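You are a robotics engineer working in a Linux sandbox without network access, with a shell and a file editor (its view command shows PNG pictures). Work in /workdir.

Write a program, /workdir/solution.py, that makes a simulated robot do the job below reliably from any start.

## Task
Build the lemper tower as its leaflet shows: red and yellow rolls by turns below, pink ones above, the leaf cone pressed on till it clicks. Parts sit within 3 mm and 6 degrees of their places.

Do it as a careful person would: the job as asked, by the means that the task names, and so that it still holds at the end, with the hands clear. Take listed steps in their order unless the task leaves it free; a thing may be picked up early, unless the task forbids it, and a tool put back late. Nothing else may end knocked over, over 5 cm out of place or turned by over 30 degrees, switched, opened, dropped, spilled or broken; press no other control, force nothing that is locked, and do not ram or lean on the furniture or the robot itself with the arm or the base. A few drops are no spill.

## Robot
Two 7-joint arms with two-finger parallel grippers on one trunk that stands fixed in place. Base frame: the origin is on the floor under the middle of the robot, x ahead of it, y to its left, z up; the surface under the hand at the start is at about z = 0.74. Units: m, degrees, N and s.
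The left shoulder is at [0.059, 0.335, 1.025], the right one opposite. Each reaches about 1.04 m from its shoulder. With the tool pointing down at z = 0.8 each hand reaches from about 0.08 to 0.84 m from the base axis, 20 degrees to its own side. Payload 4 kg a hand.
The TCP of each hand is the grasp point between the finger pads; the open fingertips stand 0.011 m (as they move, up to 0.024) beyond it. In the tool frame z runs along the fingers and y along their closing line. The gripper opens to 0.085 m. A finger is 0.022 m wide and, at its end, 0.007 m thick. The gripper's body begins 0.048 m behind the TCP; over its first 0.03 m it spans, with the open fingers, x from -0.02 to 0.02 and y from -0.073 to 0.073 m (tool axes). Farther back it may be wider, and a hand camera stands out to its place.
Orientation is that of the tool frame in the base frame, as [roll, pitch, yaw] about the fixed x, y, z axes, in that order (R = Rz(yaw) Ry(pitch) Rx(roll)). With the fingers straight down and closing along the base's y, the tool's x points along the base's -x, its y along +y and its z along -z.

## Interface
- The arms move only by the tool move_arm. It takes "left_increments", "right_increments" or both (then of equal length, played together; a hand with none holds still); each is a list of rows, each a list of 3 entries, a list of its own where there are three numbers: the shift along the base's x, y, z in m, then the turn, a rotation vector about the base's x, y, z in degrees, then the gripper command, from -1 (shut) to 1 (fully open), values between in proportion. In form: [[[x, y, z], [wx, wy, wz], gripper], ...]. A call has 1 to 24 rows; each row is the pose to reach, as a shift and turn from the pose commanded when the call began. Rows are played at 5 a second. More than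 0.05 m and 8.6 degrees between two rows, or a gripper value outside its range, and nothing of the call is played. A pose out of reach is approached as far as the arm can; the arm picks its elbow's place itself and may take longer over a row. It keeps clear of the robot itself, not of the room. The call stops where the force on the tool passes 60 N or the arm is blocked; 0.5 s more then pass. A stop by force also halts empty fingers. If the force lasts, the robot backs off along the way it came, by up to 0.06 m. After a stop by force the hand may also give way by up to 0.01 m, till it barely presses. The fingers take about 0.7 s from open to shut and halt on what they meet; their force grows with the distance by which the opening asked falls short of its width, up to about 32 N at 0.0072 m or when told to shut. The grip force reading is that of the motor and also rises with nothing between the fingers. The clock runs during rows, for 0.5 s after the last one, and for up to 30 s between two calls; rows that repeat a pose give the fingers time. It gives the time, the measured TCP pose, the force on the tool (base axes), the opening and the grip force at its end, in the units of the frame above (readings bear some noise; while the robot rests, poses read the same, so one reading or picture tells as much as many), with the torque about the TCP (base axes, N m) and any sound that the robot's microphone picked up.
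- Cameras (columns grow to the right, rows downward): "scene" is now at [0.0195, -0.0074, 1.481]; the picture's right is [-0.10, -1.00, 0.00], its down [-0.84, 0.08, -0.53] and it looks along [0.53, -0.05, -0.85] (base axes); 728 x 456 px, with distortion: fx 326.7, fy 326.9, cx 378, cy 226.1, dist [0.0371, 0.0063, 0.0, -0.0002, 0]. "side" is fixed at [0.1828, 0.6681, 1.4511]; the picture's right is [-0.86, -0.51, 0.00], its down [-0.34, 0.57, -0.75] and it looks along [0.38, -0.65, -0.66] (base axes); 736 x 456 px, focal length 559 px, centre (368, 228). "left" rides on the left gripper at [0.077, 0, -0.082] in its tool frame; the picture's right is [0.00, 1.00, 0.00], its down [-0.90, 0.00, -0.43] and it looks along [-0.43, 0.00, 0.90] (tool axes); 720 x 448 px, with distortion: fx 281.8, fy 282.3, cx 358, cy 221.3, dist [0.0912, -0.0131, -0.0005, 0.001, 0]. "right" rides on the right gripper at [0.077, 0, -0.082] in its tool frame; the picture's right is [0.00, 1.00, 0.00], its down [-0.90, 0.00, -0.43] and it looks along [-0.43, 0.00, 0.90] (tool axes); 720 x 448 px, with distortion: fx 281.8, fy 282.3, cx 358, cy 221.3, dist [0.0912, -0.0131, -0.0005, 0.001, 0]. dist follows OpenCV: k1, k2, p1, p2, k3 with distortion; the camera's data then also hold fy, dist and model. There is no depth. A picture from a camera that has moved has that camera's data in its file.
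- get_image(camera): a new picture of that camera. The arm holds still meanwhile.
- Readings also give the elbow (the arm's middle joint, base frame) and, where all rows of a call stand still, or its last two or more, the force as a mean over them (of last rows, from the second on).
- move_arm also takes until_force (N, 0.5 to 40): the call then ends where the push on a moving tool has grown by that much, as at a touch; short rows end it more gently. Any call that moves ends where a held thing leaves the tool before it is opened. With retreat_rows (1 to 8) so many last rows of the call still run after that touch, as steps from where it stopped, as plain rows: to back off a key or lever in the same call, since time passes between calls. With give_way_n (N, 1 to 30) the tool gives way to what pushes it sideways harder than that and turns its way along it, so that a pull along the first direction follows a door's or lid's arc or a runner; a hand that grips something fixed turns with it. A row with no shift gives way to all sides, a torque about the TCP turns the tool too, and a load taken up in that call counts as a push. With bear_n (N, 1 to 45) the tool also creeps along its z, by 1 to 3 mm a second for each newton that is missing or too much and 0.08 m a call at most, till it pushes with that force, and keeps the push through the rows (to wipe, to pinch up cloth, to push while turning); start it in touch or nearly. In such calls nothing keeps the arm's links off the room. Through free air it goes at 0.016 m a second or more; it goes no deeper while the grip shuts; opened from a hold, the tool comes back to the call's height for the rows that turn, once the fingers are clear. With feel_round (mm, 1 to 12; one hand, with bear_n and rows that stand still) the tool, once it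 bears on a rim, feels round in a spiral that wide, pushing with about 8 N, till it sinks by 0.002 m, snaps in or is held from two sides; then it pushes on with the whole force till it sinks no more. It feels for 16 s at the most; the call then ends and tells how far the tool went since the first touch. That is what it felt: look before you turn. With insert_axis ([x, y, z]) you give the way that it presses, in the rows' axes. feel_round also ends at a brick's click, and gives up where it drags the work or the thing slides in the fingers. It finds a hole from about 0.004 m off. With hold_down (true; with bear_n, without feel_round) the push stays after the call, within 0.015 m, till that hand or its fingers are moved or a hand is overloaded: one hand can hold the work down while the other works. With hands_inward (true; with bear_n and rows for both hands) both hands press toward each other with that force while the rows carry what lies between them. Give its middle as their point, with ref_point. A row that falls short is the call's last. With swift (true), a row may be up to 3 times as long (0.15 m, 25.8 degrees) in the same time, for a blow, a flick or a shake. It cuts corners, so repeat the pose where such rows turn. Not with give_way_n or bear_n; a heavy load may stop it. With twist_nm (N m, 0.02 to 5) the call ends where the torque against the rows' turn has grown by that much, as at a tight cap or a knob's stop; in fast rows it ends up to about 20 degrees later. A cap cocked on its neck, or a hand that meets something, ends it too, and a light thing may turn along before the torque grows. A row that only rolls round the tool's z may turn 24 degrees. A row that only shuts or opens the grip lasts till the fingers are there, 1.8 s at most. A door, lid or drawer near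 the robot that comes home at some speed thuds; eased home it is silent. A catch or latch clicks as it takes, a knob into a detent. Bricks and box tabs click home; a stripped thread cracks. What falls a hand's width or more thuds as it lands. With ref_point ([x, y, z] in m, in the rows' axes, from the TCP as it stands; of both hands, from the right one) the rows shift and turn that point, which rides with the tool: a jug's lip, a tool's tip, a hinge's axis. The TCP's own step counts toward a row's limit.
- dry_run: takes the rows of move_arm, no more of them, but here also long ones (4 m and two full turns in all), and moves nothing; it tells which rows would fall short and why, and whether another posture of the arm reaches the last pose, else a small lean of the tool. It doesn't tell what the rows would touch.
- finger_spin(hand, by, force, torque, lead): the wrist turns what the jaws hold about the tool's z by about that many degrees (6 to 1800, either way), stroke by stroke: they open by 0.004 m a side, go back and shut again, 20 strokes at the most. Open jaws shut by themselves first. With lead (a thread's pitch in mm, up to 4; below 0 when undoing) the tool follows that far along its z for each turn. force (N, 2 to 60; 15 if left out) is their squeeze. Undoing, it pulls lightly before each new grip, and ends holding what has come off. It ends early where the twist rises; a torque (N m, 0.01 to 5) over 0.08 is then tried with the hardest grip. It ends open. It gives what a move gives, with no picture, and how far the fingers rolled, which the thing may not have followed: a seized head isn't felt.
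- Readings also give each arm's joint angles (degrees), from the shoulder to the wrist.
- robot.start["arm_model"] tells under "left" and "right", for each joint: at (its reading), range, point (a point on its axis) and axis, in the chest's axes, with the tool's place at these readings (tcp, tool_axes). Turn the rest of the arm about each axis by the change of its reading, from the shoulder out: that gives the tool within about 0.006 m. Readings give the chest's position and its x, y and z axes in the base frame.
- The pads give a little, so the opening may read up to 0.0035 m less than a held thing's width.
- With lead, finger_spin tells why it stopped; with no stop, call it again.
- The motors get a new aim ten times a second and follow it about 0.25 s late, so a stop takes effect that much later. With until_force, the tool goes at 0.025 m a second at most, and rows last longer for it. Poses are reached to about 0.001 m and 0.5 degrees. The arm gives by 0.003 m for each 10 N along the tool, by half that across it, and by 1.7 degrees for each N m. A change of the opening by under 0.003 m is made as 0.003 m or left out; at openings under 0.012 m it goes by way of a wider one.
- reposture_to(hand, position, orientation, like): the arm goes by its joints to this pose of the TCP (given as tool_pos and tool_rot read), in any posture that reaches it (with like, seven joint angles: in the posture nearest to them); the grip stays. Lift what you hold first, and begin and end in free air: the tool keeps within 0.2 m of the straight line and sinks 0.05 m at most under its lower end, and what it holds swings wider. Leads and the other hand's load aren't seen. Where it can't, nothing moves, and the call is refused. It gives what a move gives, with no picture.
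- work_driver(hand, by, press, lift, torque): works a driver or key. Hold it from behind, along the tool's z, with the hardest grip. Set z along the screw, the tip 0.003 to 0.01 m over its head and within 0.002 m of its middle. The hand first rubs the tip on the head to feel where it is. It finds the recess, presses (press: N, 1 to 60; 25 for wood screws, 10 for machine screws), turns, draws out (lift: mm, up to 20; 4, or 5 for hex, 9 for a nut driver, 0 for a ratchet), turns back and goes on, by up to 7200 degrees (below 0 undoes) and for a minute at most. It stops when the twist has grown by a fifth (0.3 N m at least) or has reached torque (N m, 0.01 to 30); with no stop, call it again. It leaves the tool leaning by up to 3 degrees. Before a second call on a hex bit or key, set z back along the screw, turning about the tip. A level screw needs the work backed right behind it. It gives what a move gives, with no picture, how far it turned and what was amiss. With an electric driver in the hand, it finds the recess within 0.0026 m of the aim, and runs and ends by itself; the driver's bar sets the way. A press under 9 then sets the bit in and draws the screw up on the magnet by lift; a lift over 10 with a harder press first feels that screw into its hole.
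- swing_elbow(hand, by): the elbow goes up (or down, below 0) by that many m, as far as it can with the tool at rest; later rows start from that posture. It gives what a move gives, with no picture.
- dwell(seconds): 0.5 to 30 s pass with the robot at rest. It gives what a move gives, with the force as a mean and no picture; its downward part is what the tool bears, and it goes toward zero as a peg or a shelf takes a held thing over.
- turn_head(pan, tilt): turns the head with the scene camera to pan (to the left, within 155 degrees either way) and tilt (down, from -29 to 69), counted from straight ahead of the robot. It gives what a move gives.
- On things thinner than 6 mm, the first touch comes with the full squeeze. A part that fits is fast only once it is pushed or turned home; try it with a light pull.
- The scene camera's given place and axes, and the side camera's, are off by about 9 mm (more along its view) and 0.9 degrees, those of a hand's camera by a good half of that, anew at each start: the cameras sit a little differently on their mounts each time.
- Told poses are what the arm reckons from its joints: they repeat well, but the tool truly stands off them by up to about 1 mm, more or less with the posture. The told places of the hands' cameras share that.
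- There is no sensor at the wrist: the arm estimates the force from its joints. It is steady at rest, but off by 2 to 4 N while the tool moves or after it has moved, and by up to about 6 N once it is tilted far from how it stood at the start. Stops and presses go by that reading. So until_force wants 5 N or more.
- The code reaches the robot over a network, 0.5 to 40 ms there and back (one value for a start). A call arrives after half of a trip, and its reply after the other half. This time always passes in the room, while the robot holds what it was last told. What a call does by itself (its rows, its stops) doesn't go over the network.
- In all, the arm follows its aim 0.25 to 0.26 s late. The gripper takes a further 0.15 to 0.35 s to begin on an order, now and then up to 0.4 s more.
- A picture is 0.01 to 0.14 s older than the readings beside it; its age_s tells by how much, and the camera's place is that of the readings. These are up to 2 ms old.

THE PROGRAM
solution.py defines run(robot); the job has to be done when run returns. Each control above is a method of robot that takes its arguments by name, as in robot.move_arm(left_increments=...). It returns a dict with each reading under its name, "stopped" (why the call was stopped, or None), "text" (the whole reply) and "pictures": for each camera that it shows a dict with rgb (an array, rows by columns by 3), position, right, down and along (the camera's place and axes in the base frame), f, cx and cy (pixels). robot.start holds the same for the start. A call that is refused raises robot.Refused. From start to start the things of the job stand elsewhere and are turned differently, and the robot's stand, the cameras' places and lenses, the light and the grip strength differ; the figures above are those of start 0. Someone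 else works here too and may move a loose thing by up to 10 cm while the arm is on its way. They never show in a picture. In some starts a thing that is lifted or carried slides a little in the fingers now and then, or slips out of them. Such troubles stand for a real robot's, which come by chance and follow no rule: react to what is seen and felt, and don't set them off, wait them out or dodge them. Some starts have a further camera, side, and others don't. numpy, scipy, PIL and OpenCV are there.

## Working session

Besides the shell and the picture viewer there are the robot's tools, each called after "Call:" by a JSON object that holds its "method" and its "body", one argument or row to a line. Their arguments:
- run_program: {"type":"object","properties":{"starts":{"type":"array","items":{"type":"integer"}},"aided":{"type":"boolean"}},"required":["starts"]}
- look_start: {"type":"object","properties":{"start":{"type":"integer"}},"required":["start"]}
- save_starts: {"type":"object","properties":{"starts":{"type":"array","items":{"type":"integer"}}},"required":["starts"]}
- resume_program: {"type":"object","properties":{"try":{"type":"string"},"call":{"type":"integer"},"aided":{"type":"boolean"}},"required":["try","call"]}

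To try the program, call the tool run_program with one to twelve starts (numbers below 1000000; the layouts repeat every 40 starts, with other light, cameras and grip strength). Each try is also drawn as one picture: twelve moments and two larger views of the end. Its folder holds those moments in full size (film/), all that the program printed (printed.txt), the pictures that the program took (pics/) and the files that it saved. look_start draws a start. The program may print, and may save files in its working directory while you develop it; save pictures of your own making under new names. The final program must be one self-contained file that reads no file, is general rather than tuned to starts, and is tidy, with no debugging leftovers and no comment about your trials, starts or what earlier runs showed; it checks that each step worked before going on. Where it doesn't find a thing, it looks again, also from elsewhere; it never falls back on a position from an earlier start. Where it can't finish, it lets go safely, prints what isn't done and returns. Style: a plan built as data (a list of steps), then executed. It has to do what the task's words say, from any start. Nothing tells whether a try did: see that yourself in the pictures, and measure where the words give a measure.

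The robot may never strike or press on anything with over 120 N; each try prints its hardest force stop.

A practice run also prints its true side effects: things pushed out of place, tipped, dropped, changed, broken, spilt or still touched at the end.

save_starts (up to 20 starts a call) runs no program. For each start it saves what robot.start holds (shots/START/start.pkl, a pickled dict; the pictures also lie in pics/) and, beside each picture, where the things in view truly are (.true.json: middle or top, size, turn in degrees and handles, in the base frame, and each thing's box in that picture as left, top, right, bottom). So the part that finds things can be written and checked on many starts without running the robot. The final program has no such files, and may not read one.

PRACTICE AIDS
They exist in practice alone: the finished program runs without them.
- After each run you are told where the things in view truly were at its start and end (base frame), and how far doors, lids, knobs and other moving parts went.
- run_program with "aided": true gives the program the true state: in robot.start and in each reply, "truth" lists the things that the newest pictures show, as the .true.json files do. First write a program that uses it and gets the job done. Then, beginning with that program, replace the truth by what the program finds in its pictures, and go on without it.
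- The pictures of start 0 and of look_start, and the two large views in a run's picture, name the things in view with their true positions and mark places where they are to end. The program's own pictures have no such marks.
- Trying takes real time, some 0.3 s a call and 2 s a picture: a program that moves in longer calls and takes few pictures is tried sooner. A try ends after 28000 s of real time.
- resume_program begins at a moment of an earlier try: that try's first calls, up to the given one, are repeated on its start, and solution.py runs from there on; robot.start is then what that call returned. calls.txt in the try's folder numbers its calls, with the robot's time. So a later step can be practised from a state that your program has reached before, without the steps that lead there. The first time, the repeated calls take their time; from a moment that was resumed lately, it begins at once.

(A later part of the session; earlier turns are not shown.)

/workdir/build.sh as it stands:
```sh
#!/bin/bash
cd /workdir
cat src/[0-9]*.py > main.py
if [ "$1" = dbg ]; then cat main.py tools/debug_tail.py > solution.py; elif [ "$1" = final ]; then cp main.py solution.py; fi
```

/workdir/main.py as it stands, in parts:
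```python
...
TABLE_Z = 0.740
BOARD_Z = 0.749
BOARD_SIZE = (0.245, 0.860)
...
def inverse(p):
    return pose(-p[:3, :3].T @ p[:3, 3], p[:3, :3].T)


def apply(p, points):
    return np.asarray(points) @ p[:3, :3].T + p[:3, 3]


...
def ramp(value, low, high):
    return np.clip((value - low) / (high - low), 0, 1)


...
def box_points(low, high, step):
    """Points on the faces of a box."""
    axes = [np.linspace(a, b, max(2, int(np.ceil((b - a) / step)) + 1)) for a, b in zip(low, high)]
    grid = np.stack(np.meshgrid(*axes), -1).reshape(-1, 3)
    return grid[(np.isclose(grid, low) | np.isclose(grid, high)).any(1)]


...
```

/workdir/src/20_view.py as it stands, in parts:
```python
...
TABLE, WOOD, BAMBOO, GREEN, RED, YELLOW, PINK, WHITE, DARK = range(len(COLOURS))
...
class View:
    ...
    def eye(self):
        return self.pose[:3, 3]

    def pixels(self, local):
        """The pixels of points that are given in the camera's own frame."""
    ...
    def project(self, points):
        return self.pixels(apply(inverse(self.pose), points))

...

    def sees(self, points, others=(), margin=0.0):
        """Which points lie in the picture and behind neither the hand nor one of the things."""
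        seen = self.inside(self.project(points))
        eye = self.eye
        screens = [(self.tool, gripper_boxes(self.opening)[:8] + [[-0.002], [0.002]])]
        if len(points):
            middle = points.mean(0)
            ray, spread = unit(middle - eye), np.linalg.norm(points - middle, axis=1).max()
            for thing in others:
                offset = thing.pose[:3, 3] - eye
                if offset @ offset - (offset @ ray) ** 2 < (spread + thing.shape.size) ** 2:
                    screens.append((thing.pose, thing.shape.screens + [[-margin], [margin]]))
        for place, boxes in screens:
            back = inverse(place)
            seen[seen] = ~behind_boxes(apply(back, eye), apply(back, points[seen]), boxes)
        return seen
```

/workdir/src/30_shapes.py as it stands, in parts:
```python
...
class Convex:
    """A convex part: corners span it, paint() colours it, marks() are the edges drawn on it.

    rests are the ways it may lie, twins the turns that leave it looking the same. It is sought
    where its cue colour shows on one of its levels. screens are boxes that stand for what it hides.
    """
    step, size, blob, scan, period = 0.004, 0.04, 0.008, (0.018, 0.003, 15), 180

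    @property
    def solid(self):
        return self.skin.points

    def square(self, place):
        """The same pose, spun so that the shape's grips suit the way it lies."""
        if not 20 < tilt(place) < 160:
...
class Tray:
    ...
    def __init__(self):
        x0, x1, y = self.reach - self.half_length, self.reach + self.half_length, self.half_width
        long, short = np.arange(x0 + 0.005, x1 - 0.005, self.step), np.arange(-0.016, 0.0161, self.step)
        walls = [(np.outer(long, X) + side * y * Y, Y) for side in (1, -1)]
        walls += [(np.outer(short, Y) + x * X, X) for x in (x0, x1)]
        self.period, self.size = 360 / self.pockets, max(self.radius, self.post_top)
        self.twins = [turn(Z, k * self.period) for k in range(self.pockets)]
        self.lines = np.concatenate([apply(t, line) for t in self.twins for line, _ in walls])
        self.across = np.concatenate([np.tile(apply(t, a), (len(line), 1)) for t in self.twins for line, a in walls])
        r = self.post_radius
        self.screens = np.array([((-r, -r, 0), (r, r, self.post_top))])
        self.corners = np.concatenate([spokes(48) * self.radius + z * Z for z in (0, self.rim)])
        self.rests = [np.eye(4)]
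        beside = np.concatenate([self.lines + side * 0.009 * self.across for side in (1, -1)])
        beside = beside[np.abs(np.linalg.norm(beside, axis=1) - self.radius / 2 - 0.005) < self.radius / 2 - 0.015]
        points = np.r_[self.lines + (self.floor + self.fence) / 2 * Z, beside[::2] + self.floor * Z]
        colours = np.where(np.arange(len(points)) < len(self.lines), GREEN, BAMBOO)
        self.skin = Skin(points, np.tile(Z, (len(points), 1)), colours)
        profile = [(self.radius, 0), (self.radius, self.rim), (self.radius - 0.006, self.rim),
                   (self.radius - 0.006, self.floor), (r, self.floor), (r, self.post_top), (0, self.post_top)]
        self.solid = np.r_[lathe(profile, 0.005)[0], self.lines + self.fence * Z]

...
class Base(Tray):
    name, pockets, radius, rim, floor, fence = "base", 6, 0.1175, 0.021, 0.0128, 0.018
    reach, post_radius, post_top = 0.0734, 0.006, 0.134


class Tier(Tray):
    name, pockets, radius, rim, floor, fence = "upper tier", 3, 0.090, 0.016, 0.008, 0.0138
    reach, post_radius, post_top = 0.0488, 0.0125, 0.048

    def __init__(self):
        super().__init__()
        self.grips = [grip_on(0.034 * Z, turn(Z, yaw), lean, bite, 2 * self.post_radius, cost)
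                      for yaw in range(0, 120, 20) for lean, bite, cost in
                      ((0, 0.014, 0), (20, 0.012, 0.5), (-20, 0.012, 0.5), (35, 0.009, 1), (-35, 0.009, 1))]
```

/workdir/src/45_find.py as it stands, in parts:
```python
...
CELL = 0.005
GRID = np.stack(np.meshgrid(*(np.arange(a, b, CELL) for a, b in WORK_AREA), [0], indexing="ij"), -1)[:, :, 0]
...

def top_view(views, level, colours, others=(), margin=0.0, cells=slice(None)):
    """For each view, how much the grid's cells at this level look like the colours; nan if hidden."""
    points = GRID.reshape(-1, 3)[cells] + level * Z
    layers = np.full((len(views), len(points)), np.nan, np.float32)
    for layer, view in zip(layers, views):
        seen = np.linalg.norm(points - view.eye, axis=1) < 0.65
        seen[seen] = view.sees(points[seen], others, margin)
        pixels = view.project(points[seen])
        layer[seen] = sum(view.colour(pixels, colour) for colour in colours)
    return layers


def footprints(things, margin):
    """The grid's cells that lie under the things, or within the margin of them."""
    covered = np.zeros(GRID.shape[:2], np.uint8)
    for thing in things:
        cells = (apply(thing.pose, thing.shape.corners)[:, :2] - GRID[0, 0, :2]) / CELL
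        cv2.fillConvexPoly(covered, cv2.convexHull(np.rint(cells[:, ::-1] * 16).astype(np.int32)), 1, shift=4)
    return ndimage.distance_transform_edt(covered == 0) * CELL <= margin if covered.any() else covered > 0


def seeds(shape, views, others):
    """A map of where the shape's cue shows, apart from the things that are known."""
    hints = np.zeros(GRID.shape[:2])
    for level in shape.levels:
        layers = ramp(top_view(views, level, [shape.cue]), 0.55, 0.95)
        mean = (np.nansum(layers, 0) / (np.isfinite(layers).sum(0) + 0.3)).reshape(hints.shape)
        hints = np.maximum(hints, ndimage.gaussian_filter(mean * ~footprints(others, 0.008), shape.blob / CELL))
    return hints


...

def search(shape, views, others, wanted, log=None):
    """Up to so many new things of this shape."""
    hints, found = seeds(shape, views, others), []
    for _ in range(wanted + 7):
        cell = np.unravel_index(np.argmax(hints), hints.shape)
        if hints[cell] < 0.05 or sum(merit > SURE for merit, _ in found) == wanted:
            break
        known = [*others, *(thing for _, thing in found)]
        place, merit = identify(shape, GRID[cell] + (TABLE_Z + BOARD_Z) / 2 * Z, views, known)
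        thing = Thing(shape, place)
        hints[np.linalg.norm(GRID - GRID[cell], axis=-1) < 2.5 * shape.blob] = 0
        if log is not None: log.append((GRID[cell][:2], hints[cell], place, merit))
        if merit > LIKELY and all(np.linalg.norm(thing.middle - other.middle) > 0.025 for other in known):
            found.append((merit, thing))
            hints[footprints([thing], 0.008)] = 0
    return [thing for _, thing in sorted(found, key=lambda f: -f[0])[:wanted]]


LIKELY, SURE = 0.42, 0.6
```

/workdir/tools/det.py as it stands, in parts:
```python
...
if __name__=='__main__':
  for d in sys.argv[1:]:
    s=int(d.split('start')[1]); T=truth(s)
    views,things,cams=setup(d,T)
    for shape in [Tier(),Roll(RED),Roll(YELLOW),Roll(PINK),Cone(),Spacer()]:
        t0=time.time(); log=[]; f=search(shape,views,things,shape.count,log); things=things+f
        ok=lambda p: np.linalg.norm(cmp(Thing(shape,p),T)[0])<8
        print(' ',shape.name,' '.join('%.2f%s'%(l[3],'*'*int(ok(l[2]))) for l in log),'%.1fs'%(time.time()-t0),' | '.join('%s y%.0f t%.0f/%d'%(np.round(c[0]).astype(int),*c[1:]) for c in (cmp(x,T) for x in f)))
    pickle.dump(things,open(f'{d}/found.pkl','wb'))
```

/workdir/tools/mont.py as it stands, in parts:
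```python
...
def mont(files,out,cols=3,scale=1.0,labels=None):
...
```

View /workdir/view/a.png

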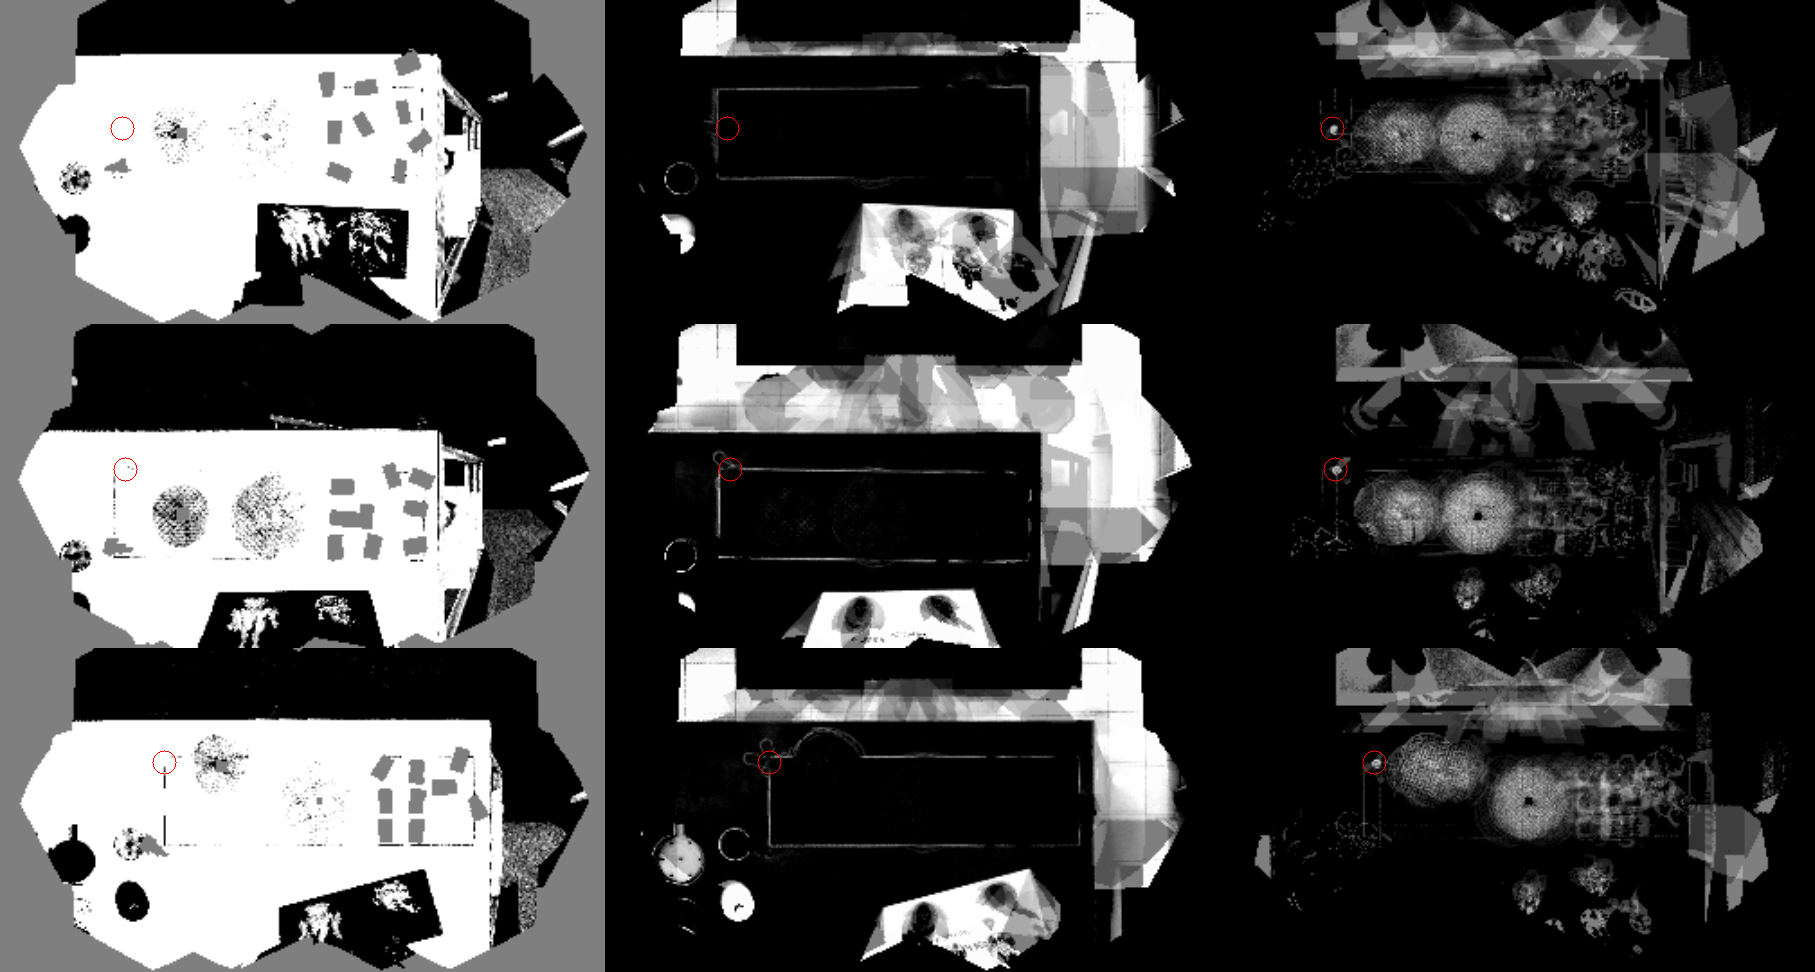

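```bash
cd /workdir && python3 - <<'EOF'
s=open('src/20_view.py').read()
s=s.replace("def sees(self, points, others=(), margin=0.0):","def sees(self, points, others=()):")
s=s.replace("thing.shape.screens + [[-margin], [margin]]","thing.shape.screens")
s=s.rstrip()+'''

    def cover(self, things):
        """The pixels that show the things, with a little to spare."""
        mask = np.zeros(self.size[::-1], np.uint8)
        for thing in things:
            r, top = thing.shape.post
            for corners in (thing.shape.corners, box_points((-r, -r, 0), (r, r, top), 1)):
                local = apply(inverse(self.pose) @ thing.pose, corners)
                if local[:, 2].min() > 0.02:
                    cv2.fillConvexPoly(mask, cv2.convexHull(np.rint(self.pixels(local)).astype(np.int32)), 1)
        return cv2.dilate(mask, np.ones((9, 9))) > 0


'''
open('src/20_view.py','w').write(s)
s=open('src/30_shapes.py').read()
s=s.replace("step, size, blob, scan, period = 0.004, 0.04, 0.008, (0.018, 0.003, 15), 180","step, size, blob, scan, period, post = 0.004, 0.04, 0.008, (0.018, 0.003, 15), 180, (0, 0)")
s=s.replace("reach, post_radius, post_top = 0.0734, 0.006, 0.134","reach, post = 0.0734, (0.006, 0.134)").replace("reach, post_radius, post_top = 0.0488, 0.0125, 0.048","reach, post = 0.0488, (0.0125, 0.048)")
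s=s.replace("""        self.period, self.size = 360 / self.pockets, max(self.radius, self.post_top)
""","""        r, top = self.post
        self.period, self.size = 360 / self.pockets, max(self.radius, top)
""").replace("        r = self.post_radius\n","").replace("self.post_top","top").replace("2 * self.post_radius","2 * self.post[0]")
open('src/30_shapes.py','w').write(s)
s=open('src/45_find.py').read()
a=s.index('def top_view'); b=s.index('def footprints')
s=s[:a]+'''def samples(views, points, colours, others=()):
    """For each view, how much the points look like each colour; nan where it shows the hand or a thing."""
    layers = np.full((len(colours), len(views), len(points)), np.nan, np.float32)
    for k, view in enumerate(views):
        seen = np.flatnonzero(np.linalg.norm(points - view.eye, axis=1) < 0.7)
        seen = seen[view.sees(points[seen])]
        column, row = np.rint(view.project(points[seen])).astype(int).T
        free = ~view.cover(others)[row, column]
        layers[:, k, seen[free]] = view.maps[row[free], column[free]][:, colours].T / 255
    return layers


def top_view(views, level, colours, others=()):
    return samples(views, GRID.reshape(-1, 3) + level * Z, colours, others).reshape(len(colours), -1, *GRID.shape[:2])


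def average(layers):
    return np.nansum(layers, 0) / (np.isfinite(layers).sum(0) + 0.3)


def grown(mask, margin):
    """The cells within the margin of the mask."""
    return ndimage.distance_transform_edt(~mask) * CELL <= margin if mask.any() else mask


'''+s[b:]
s=s.replace("    return ndimage.distance_transform_edt(covered == 0) * CELL <= margin if covered.any() else covered > 0","    return grown(covered > 0, margin)")
s=s.replace('''def seeds(shape, views, others):''','''def seeds(shape, views, others, area):''')
s=s.replace('''        layers = ramp(top_view(views, level, [shape.cue]), 0.55, 0.95)
        mean = (np.nansum(layers, 0) / (np.isfinite(layers).sum(0) + 0.3)).reshape(hints.shape)
        hints = np.maximum(hints, ndimage.gaussian_filter(mean * ~footprints(others, 0.008), shape.blob / CELL))
''','''        cue = average(ramp(top_view(views, level, [shape.cue], others)[0], 0.55, 0.95))
        hints = np.maximum(hints, ndimage.gaussian_filter(cue * area * ~footprints(others, 0.005), shape.blob / CELL))
''')
s=s.replace("def search(shape, views, others, wanted, log=None):","def search(shape, views, others, wanted, area=True, log=None):").replace("seeds(shape, views, others), []","seeds(shape, views, others, area), []")
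s=s.replace("if hints[cell] < 0.05 or","if hints[cell] < 0.06 or").replace("            hints[footprints([thing], 0.008)] = 0","            hints[footprints([thing], 0.012)] = 0").replace("LIKELY, SURE = 0.42, 0.6","LIKELY, SURE = 0.36, 0.5")
open('src/45_find.py','w').write(s)
EOF
cat > src/47_terrain.py <<'EOF'

# ----------------------------------------------------------------------------------- terrain

def largest(mask):
    labels, count = ndimage.label(mask)
    return labels == 1 + np.argmax(np.bincount(labels.ravel(), minlength=2)[1:]) if count else mask


def board_cells(evidence):
    """The cells of the board: where its rectangle covers the most evidence."""
    size = max(evidence.shape)
    best = (-np.inf, None)
    for degrees in np.arange(-90, 90, 0.5):
        matrix = cv2.getRotationMatrix2D((evidence.shape[1] / 2, evidence.shape[0] / 2), degrees, 1)
        matrix[1, 2] += (size - evidence.shape[0]) / 2
        sums = cv2.blur(cv2.warpAffine(evidence, matrix, (size, size)), tuple(round(s / CELL) | 1 for s in BOARD_SIZE[::-1]))
        _, score, _, at = cv2.minMaxLoc(sums)
        best = max(best, (score, matrix - np.c_[np.zeros((2, 2)), at]), key=lambda b: b[0])
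    rows, columns = np.indices(evidence.shape)
    offsets = np.stack([columns, rows, np.ones_like(rows)], -1) @ best[1].T * CELL
    return (np.abs(offsets) < np.array(BOARD_SIZE[::-1]) / 2).all(-1)


class Terrain:
    """What is not a part: the table, the board, the leaflet and other clutter, as heights on the grid."""

    def __init__(self, views):
        table, white = top_view(views, TABLE_Z, [TABLE, WHITE])
        self.unseen = ~ndimage.binary_closing(np.isfinite(table).any(0), iterations=2)
        bare = ndimage.binary_opening((table > 0.7).any(0))
        outline = np.zeros(bare.shape, np.uint8)
        cv2.fillConvexPoly(outline, cv2.convexHull(np.argwhere(largest(bare))[:, ::-1].astype(np.int32)), 1)
        self.table = outline > 0
        wood, table = top_view(views, BOARD_Z, [WOOD, TABLE])
        self.board = board_cells(((average(wood) - average(table)) * self.table).astype(np.float32))
        foreign = ndimage.binary_opening(self.table & ~bare & ~self.board & ~self.unseen, iterations=2)
        self.leaflet = largest(foreign & ndimage.binary_fill_holes(average(white) > 0.3))
        self.leaflet = grown(ndimage.binary_closing(np.pad(self.leaflet, 12), iterations=10)[12:-12, 12:-12], 0.005)
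        self.area = grown(self.table, 0.02) & ~self.leaflet
        self.heights = np.where(grown(self.board, CELL), BOARD_Z, TABLE_Z)
        self.clutter = np.zeros_like(bare)

    def ground(self, views, points, things):
        """Which points some view sees the table or the board through, and which ones something else."""
        table, wood = samples(views, points, [TABLE, WOOD], things)
        for layer, view in zip(wood, views):
            rays = points - view.eye
            behind = view.eye + rays * ((BOARD_Z - view.eye[2]) / np.minimum(rays[:, 2], -1e-3))[:, None]
            layer *= grown(self.board, CELL)[cells_at(behind)]
        return (table + wood > 0.7).any(0), np.isfinite(table).any(0)

    def measure(self, views, things):
        """Gives the clutter, which is all that the things do not account for, its heights."""
        inner = ~grown(~self.table, 0.01) & ~footprints(things, 0.003)
        free, seen = self.ground(views, GRID[inner] + self.support[inner][:, None] * Z, things)
        self.clutter = np.zeros_like(inner)
        self.clutter[inner] = seen & ~free
        self.clutter = ndimage.binary_opening(self.clutter, np.ones((3, 3)))
        levels = np.r_[0.004:0.06:0.006, 0.06:TALL:0.02]
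        points = (GRID[self.clutter][:, None] + (TABLE_Z + levels)[:, None] * Z).reshape(-1, 3)
        free = self.ground(views, points, things)[0].reshape(-1, len(levels))
        heights = np.zeros(inner.shape)
        heights[self.clutter] = np.where(free.any(1), levels[free.argmax(1)], TALL)
        slope = ndimage.distance_transform_edt(self.leaflet | self.unseen) * CELL * 3
        heights[self.leaflet] = np.minimum(slope, TALL)[self.leaflet]
        heights[self.unseen] = TALL
        self.heights = np.maximum(TABLE_Z + ndimage.maximum_filter(heights, 3), np.where(grown(self.board, CELL), BOARD_Z, 0))

    @property
    def support(self):
        return np.where(self.board, BOARD_Z, TABLE_Z)


TALL = 0.28


def cells_at(points):
    cells = np.rint((points[..., :2] - GRID[0, 0, :2]) / CELL).astype(int)
    return tuple(np.moveaxis(np.clip(cells, 0, np.array(GRID.shape[:2]) - 1), -1, 0))


EOF
./build.sh; python3 - <<'EOF'
s=open('tools/det.py').read()
s=s.replace('''    for shape in [Tier()''','''    t0=time.time(); ter=Terrain(views); print(' terrain %.1fs'%(time.time()-t0))
    for shape in [Tier()''').replace("shape.count,log)","shape.count,ter.area,log)")
s=s.replace("    pickle.dump(things,open(f'{d}/found.pkl','wb'))","""    t0=time.time(); ter.measure(views,things); print(' measure %.1fs'%(time.time()-t0))
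    pickle.dump((things,ter),open(f'{d}/found.pkl','wb'))
    im=cv2.applyColorMap((np.sqrt((ter.heights-TABLE_Z)/0.28).clip(0,1)*255).astype(np.uint8),cv2.COLORMAP_TURBO); im[footprints(things,0)]=255; im[~ter.area]//=2
    ims.append(cv2.resize(im,None,fx=2.5,fy=2.5,interpolation=0))
  mont(ims,'/workdir/view/a.png',2)""").replace("  for d in sys.argv[1:]:","  ims=[]\n  for d in sys.argv[1:]:")
open('tools/det.py','w').write(s)
EOF
cd tools; python3 det.py ../runs/006_start{3,22,25} | grep -v ==
```

```text
 terrain 1.0s
  upper tier 0.70* 1.0s [ 0  2 -2] y-1 t1/0
  red roll 0.50* 0.64* 0.58* 2.3s [0 1 1] y1 t1/0 | [1 0 1] y0 t1/0 | [ 0  0 -1] y-1 t12/14
  yellow roll 0.18 0.57* 0.57* 0.60* 3.2s [0 0 0] y0 t0/0 | [1 0 0] y-1 t2/0 | [1 1 0] y-0 t0/0
  pink roll 0.63* 0.66* 0.73* 2.4s [1 1 1] y-0 t179/180 | [ 0  1 -1] y1 t2/0 | [0 1 0] y-1 t1/0
  cone 0.72* 0.8s [ 0  2 -2] y0 t107/108
  spacer 0.00 0.00 0.58* 1.1s [ 0  2 -2] y0 t1/0
 measure 1.1s
 terrain 0.9s
  upper tier 0.63* 1.0s [ 0  1 -4] y0 t2/0
  red roll 0.51* 0.47* 0.56* 0.14 0.20 0.15 0.08 0.24 4.8s [-2  1 -1] y2 t0/0 | [-1  0 -3] y-2 t1/0 | [ 0  3 -3] y1 t1/0
  yellow roll 0.61* 0.52* 0.48* 0.00 0.24 0.22 0.00 0.00 0.23 0.00 4.8s [-3  0  0] y1 t2/0 | [-1  2  0] y1 t2/0 | [ 0  1 -2] y3 t2/0
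  pink roll 0.55* 0.53* 0.72* 2.5s [-1  1  0] y2 t2/0 | [-2  1 -1] y1 t3/0 | [ 0  1 -4] y0 t1/0
  cone 0.58* 0.7s [-2  1 -3] y0 t106/108
  spacer 0.68* 0.9s [ 0  1 -2] y0 t1/0
 measure 0.6s
 terrain 1.0s
  upper tier 0.76* 1.0s [ 1  1 -3] y-1 t0/0
  red roll 0.50* 0.46* 0.45* 0.15 0.12 0.23 0.22* 0.10 4.5s [-1  0 -2] y0 t1/0 | [ 0  1 -2] y2 t3/0 | [ 0  0 -2] y-0 t1/0
  yellow roll 0.52* 0.46* 0.60* 0.27 0.00 0.28 0.00 0.22 0.17 0.15 5.8s [ 0  0 -2] y-3 t21/22 | [ 0  1 -2] y-1 t1/0 | [-1  0 -2] y-0 t3/0
  pink roll 0.58* 0.63* 0.64* 2.7s [ 0  0 -1] y0 t1/0 | [-1  0 -2] y-0 t1/0 | [-1  0 -2] y-0 t0/0
  cone 0.68* 0.7s [-1  2 -1] y0 t105/108
  spacer 0.00 0.76* 1.0s [ 1  2 -3] y0 t0/0
 measure 0.9s
```

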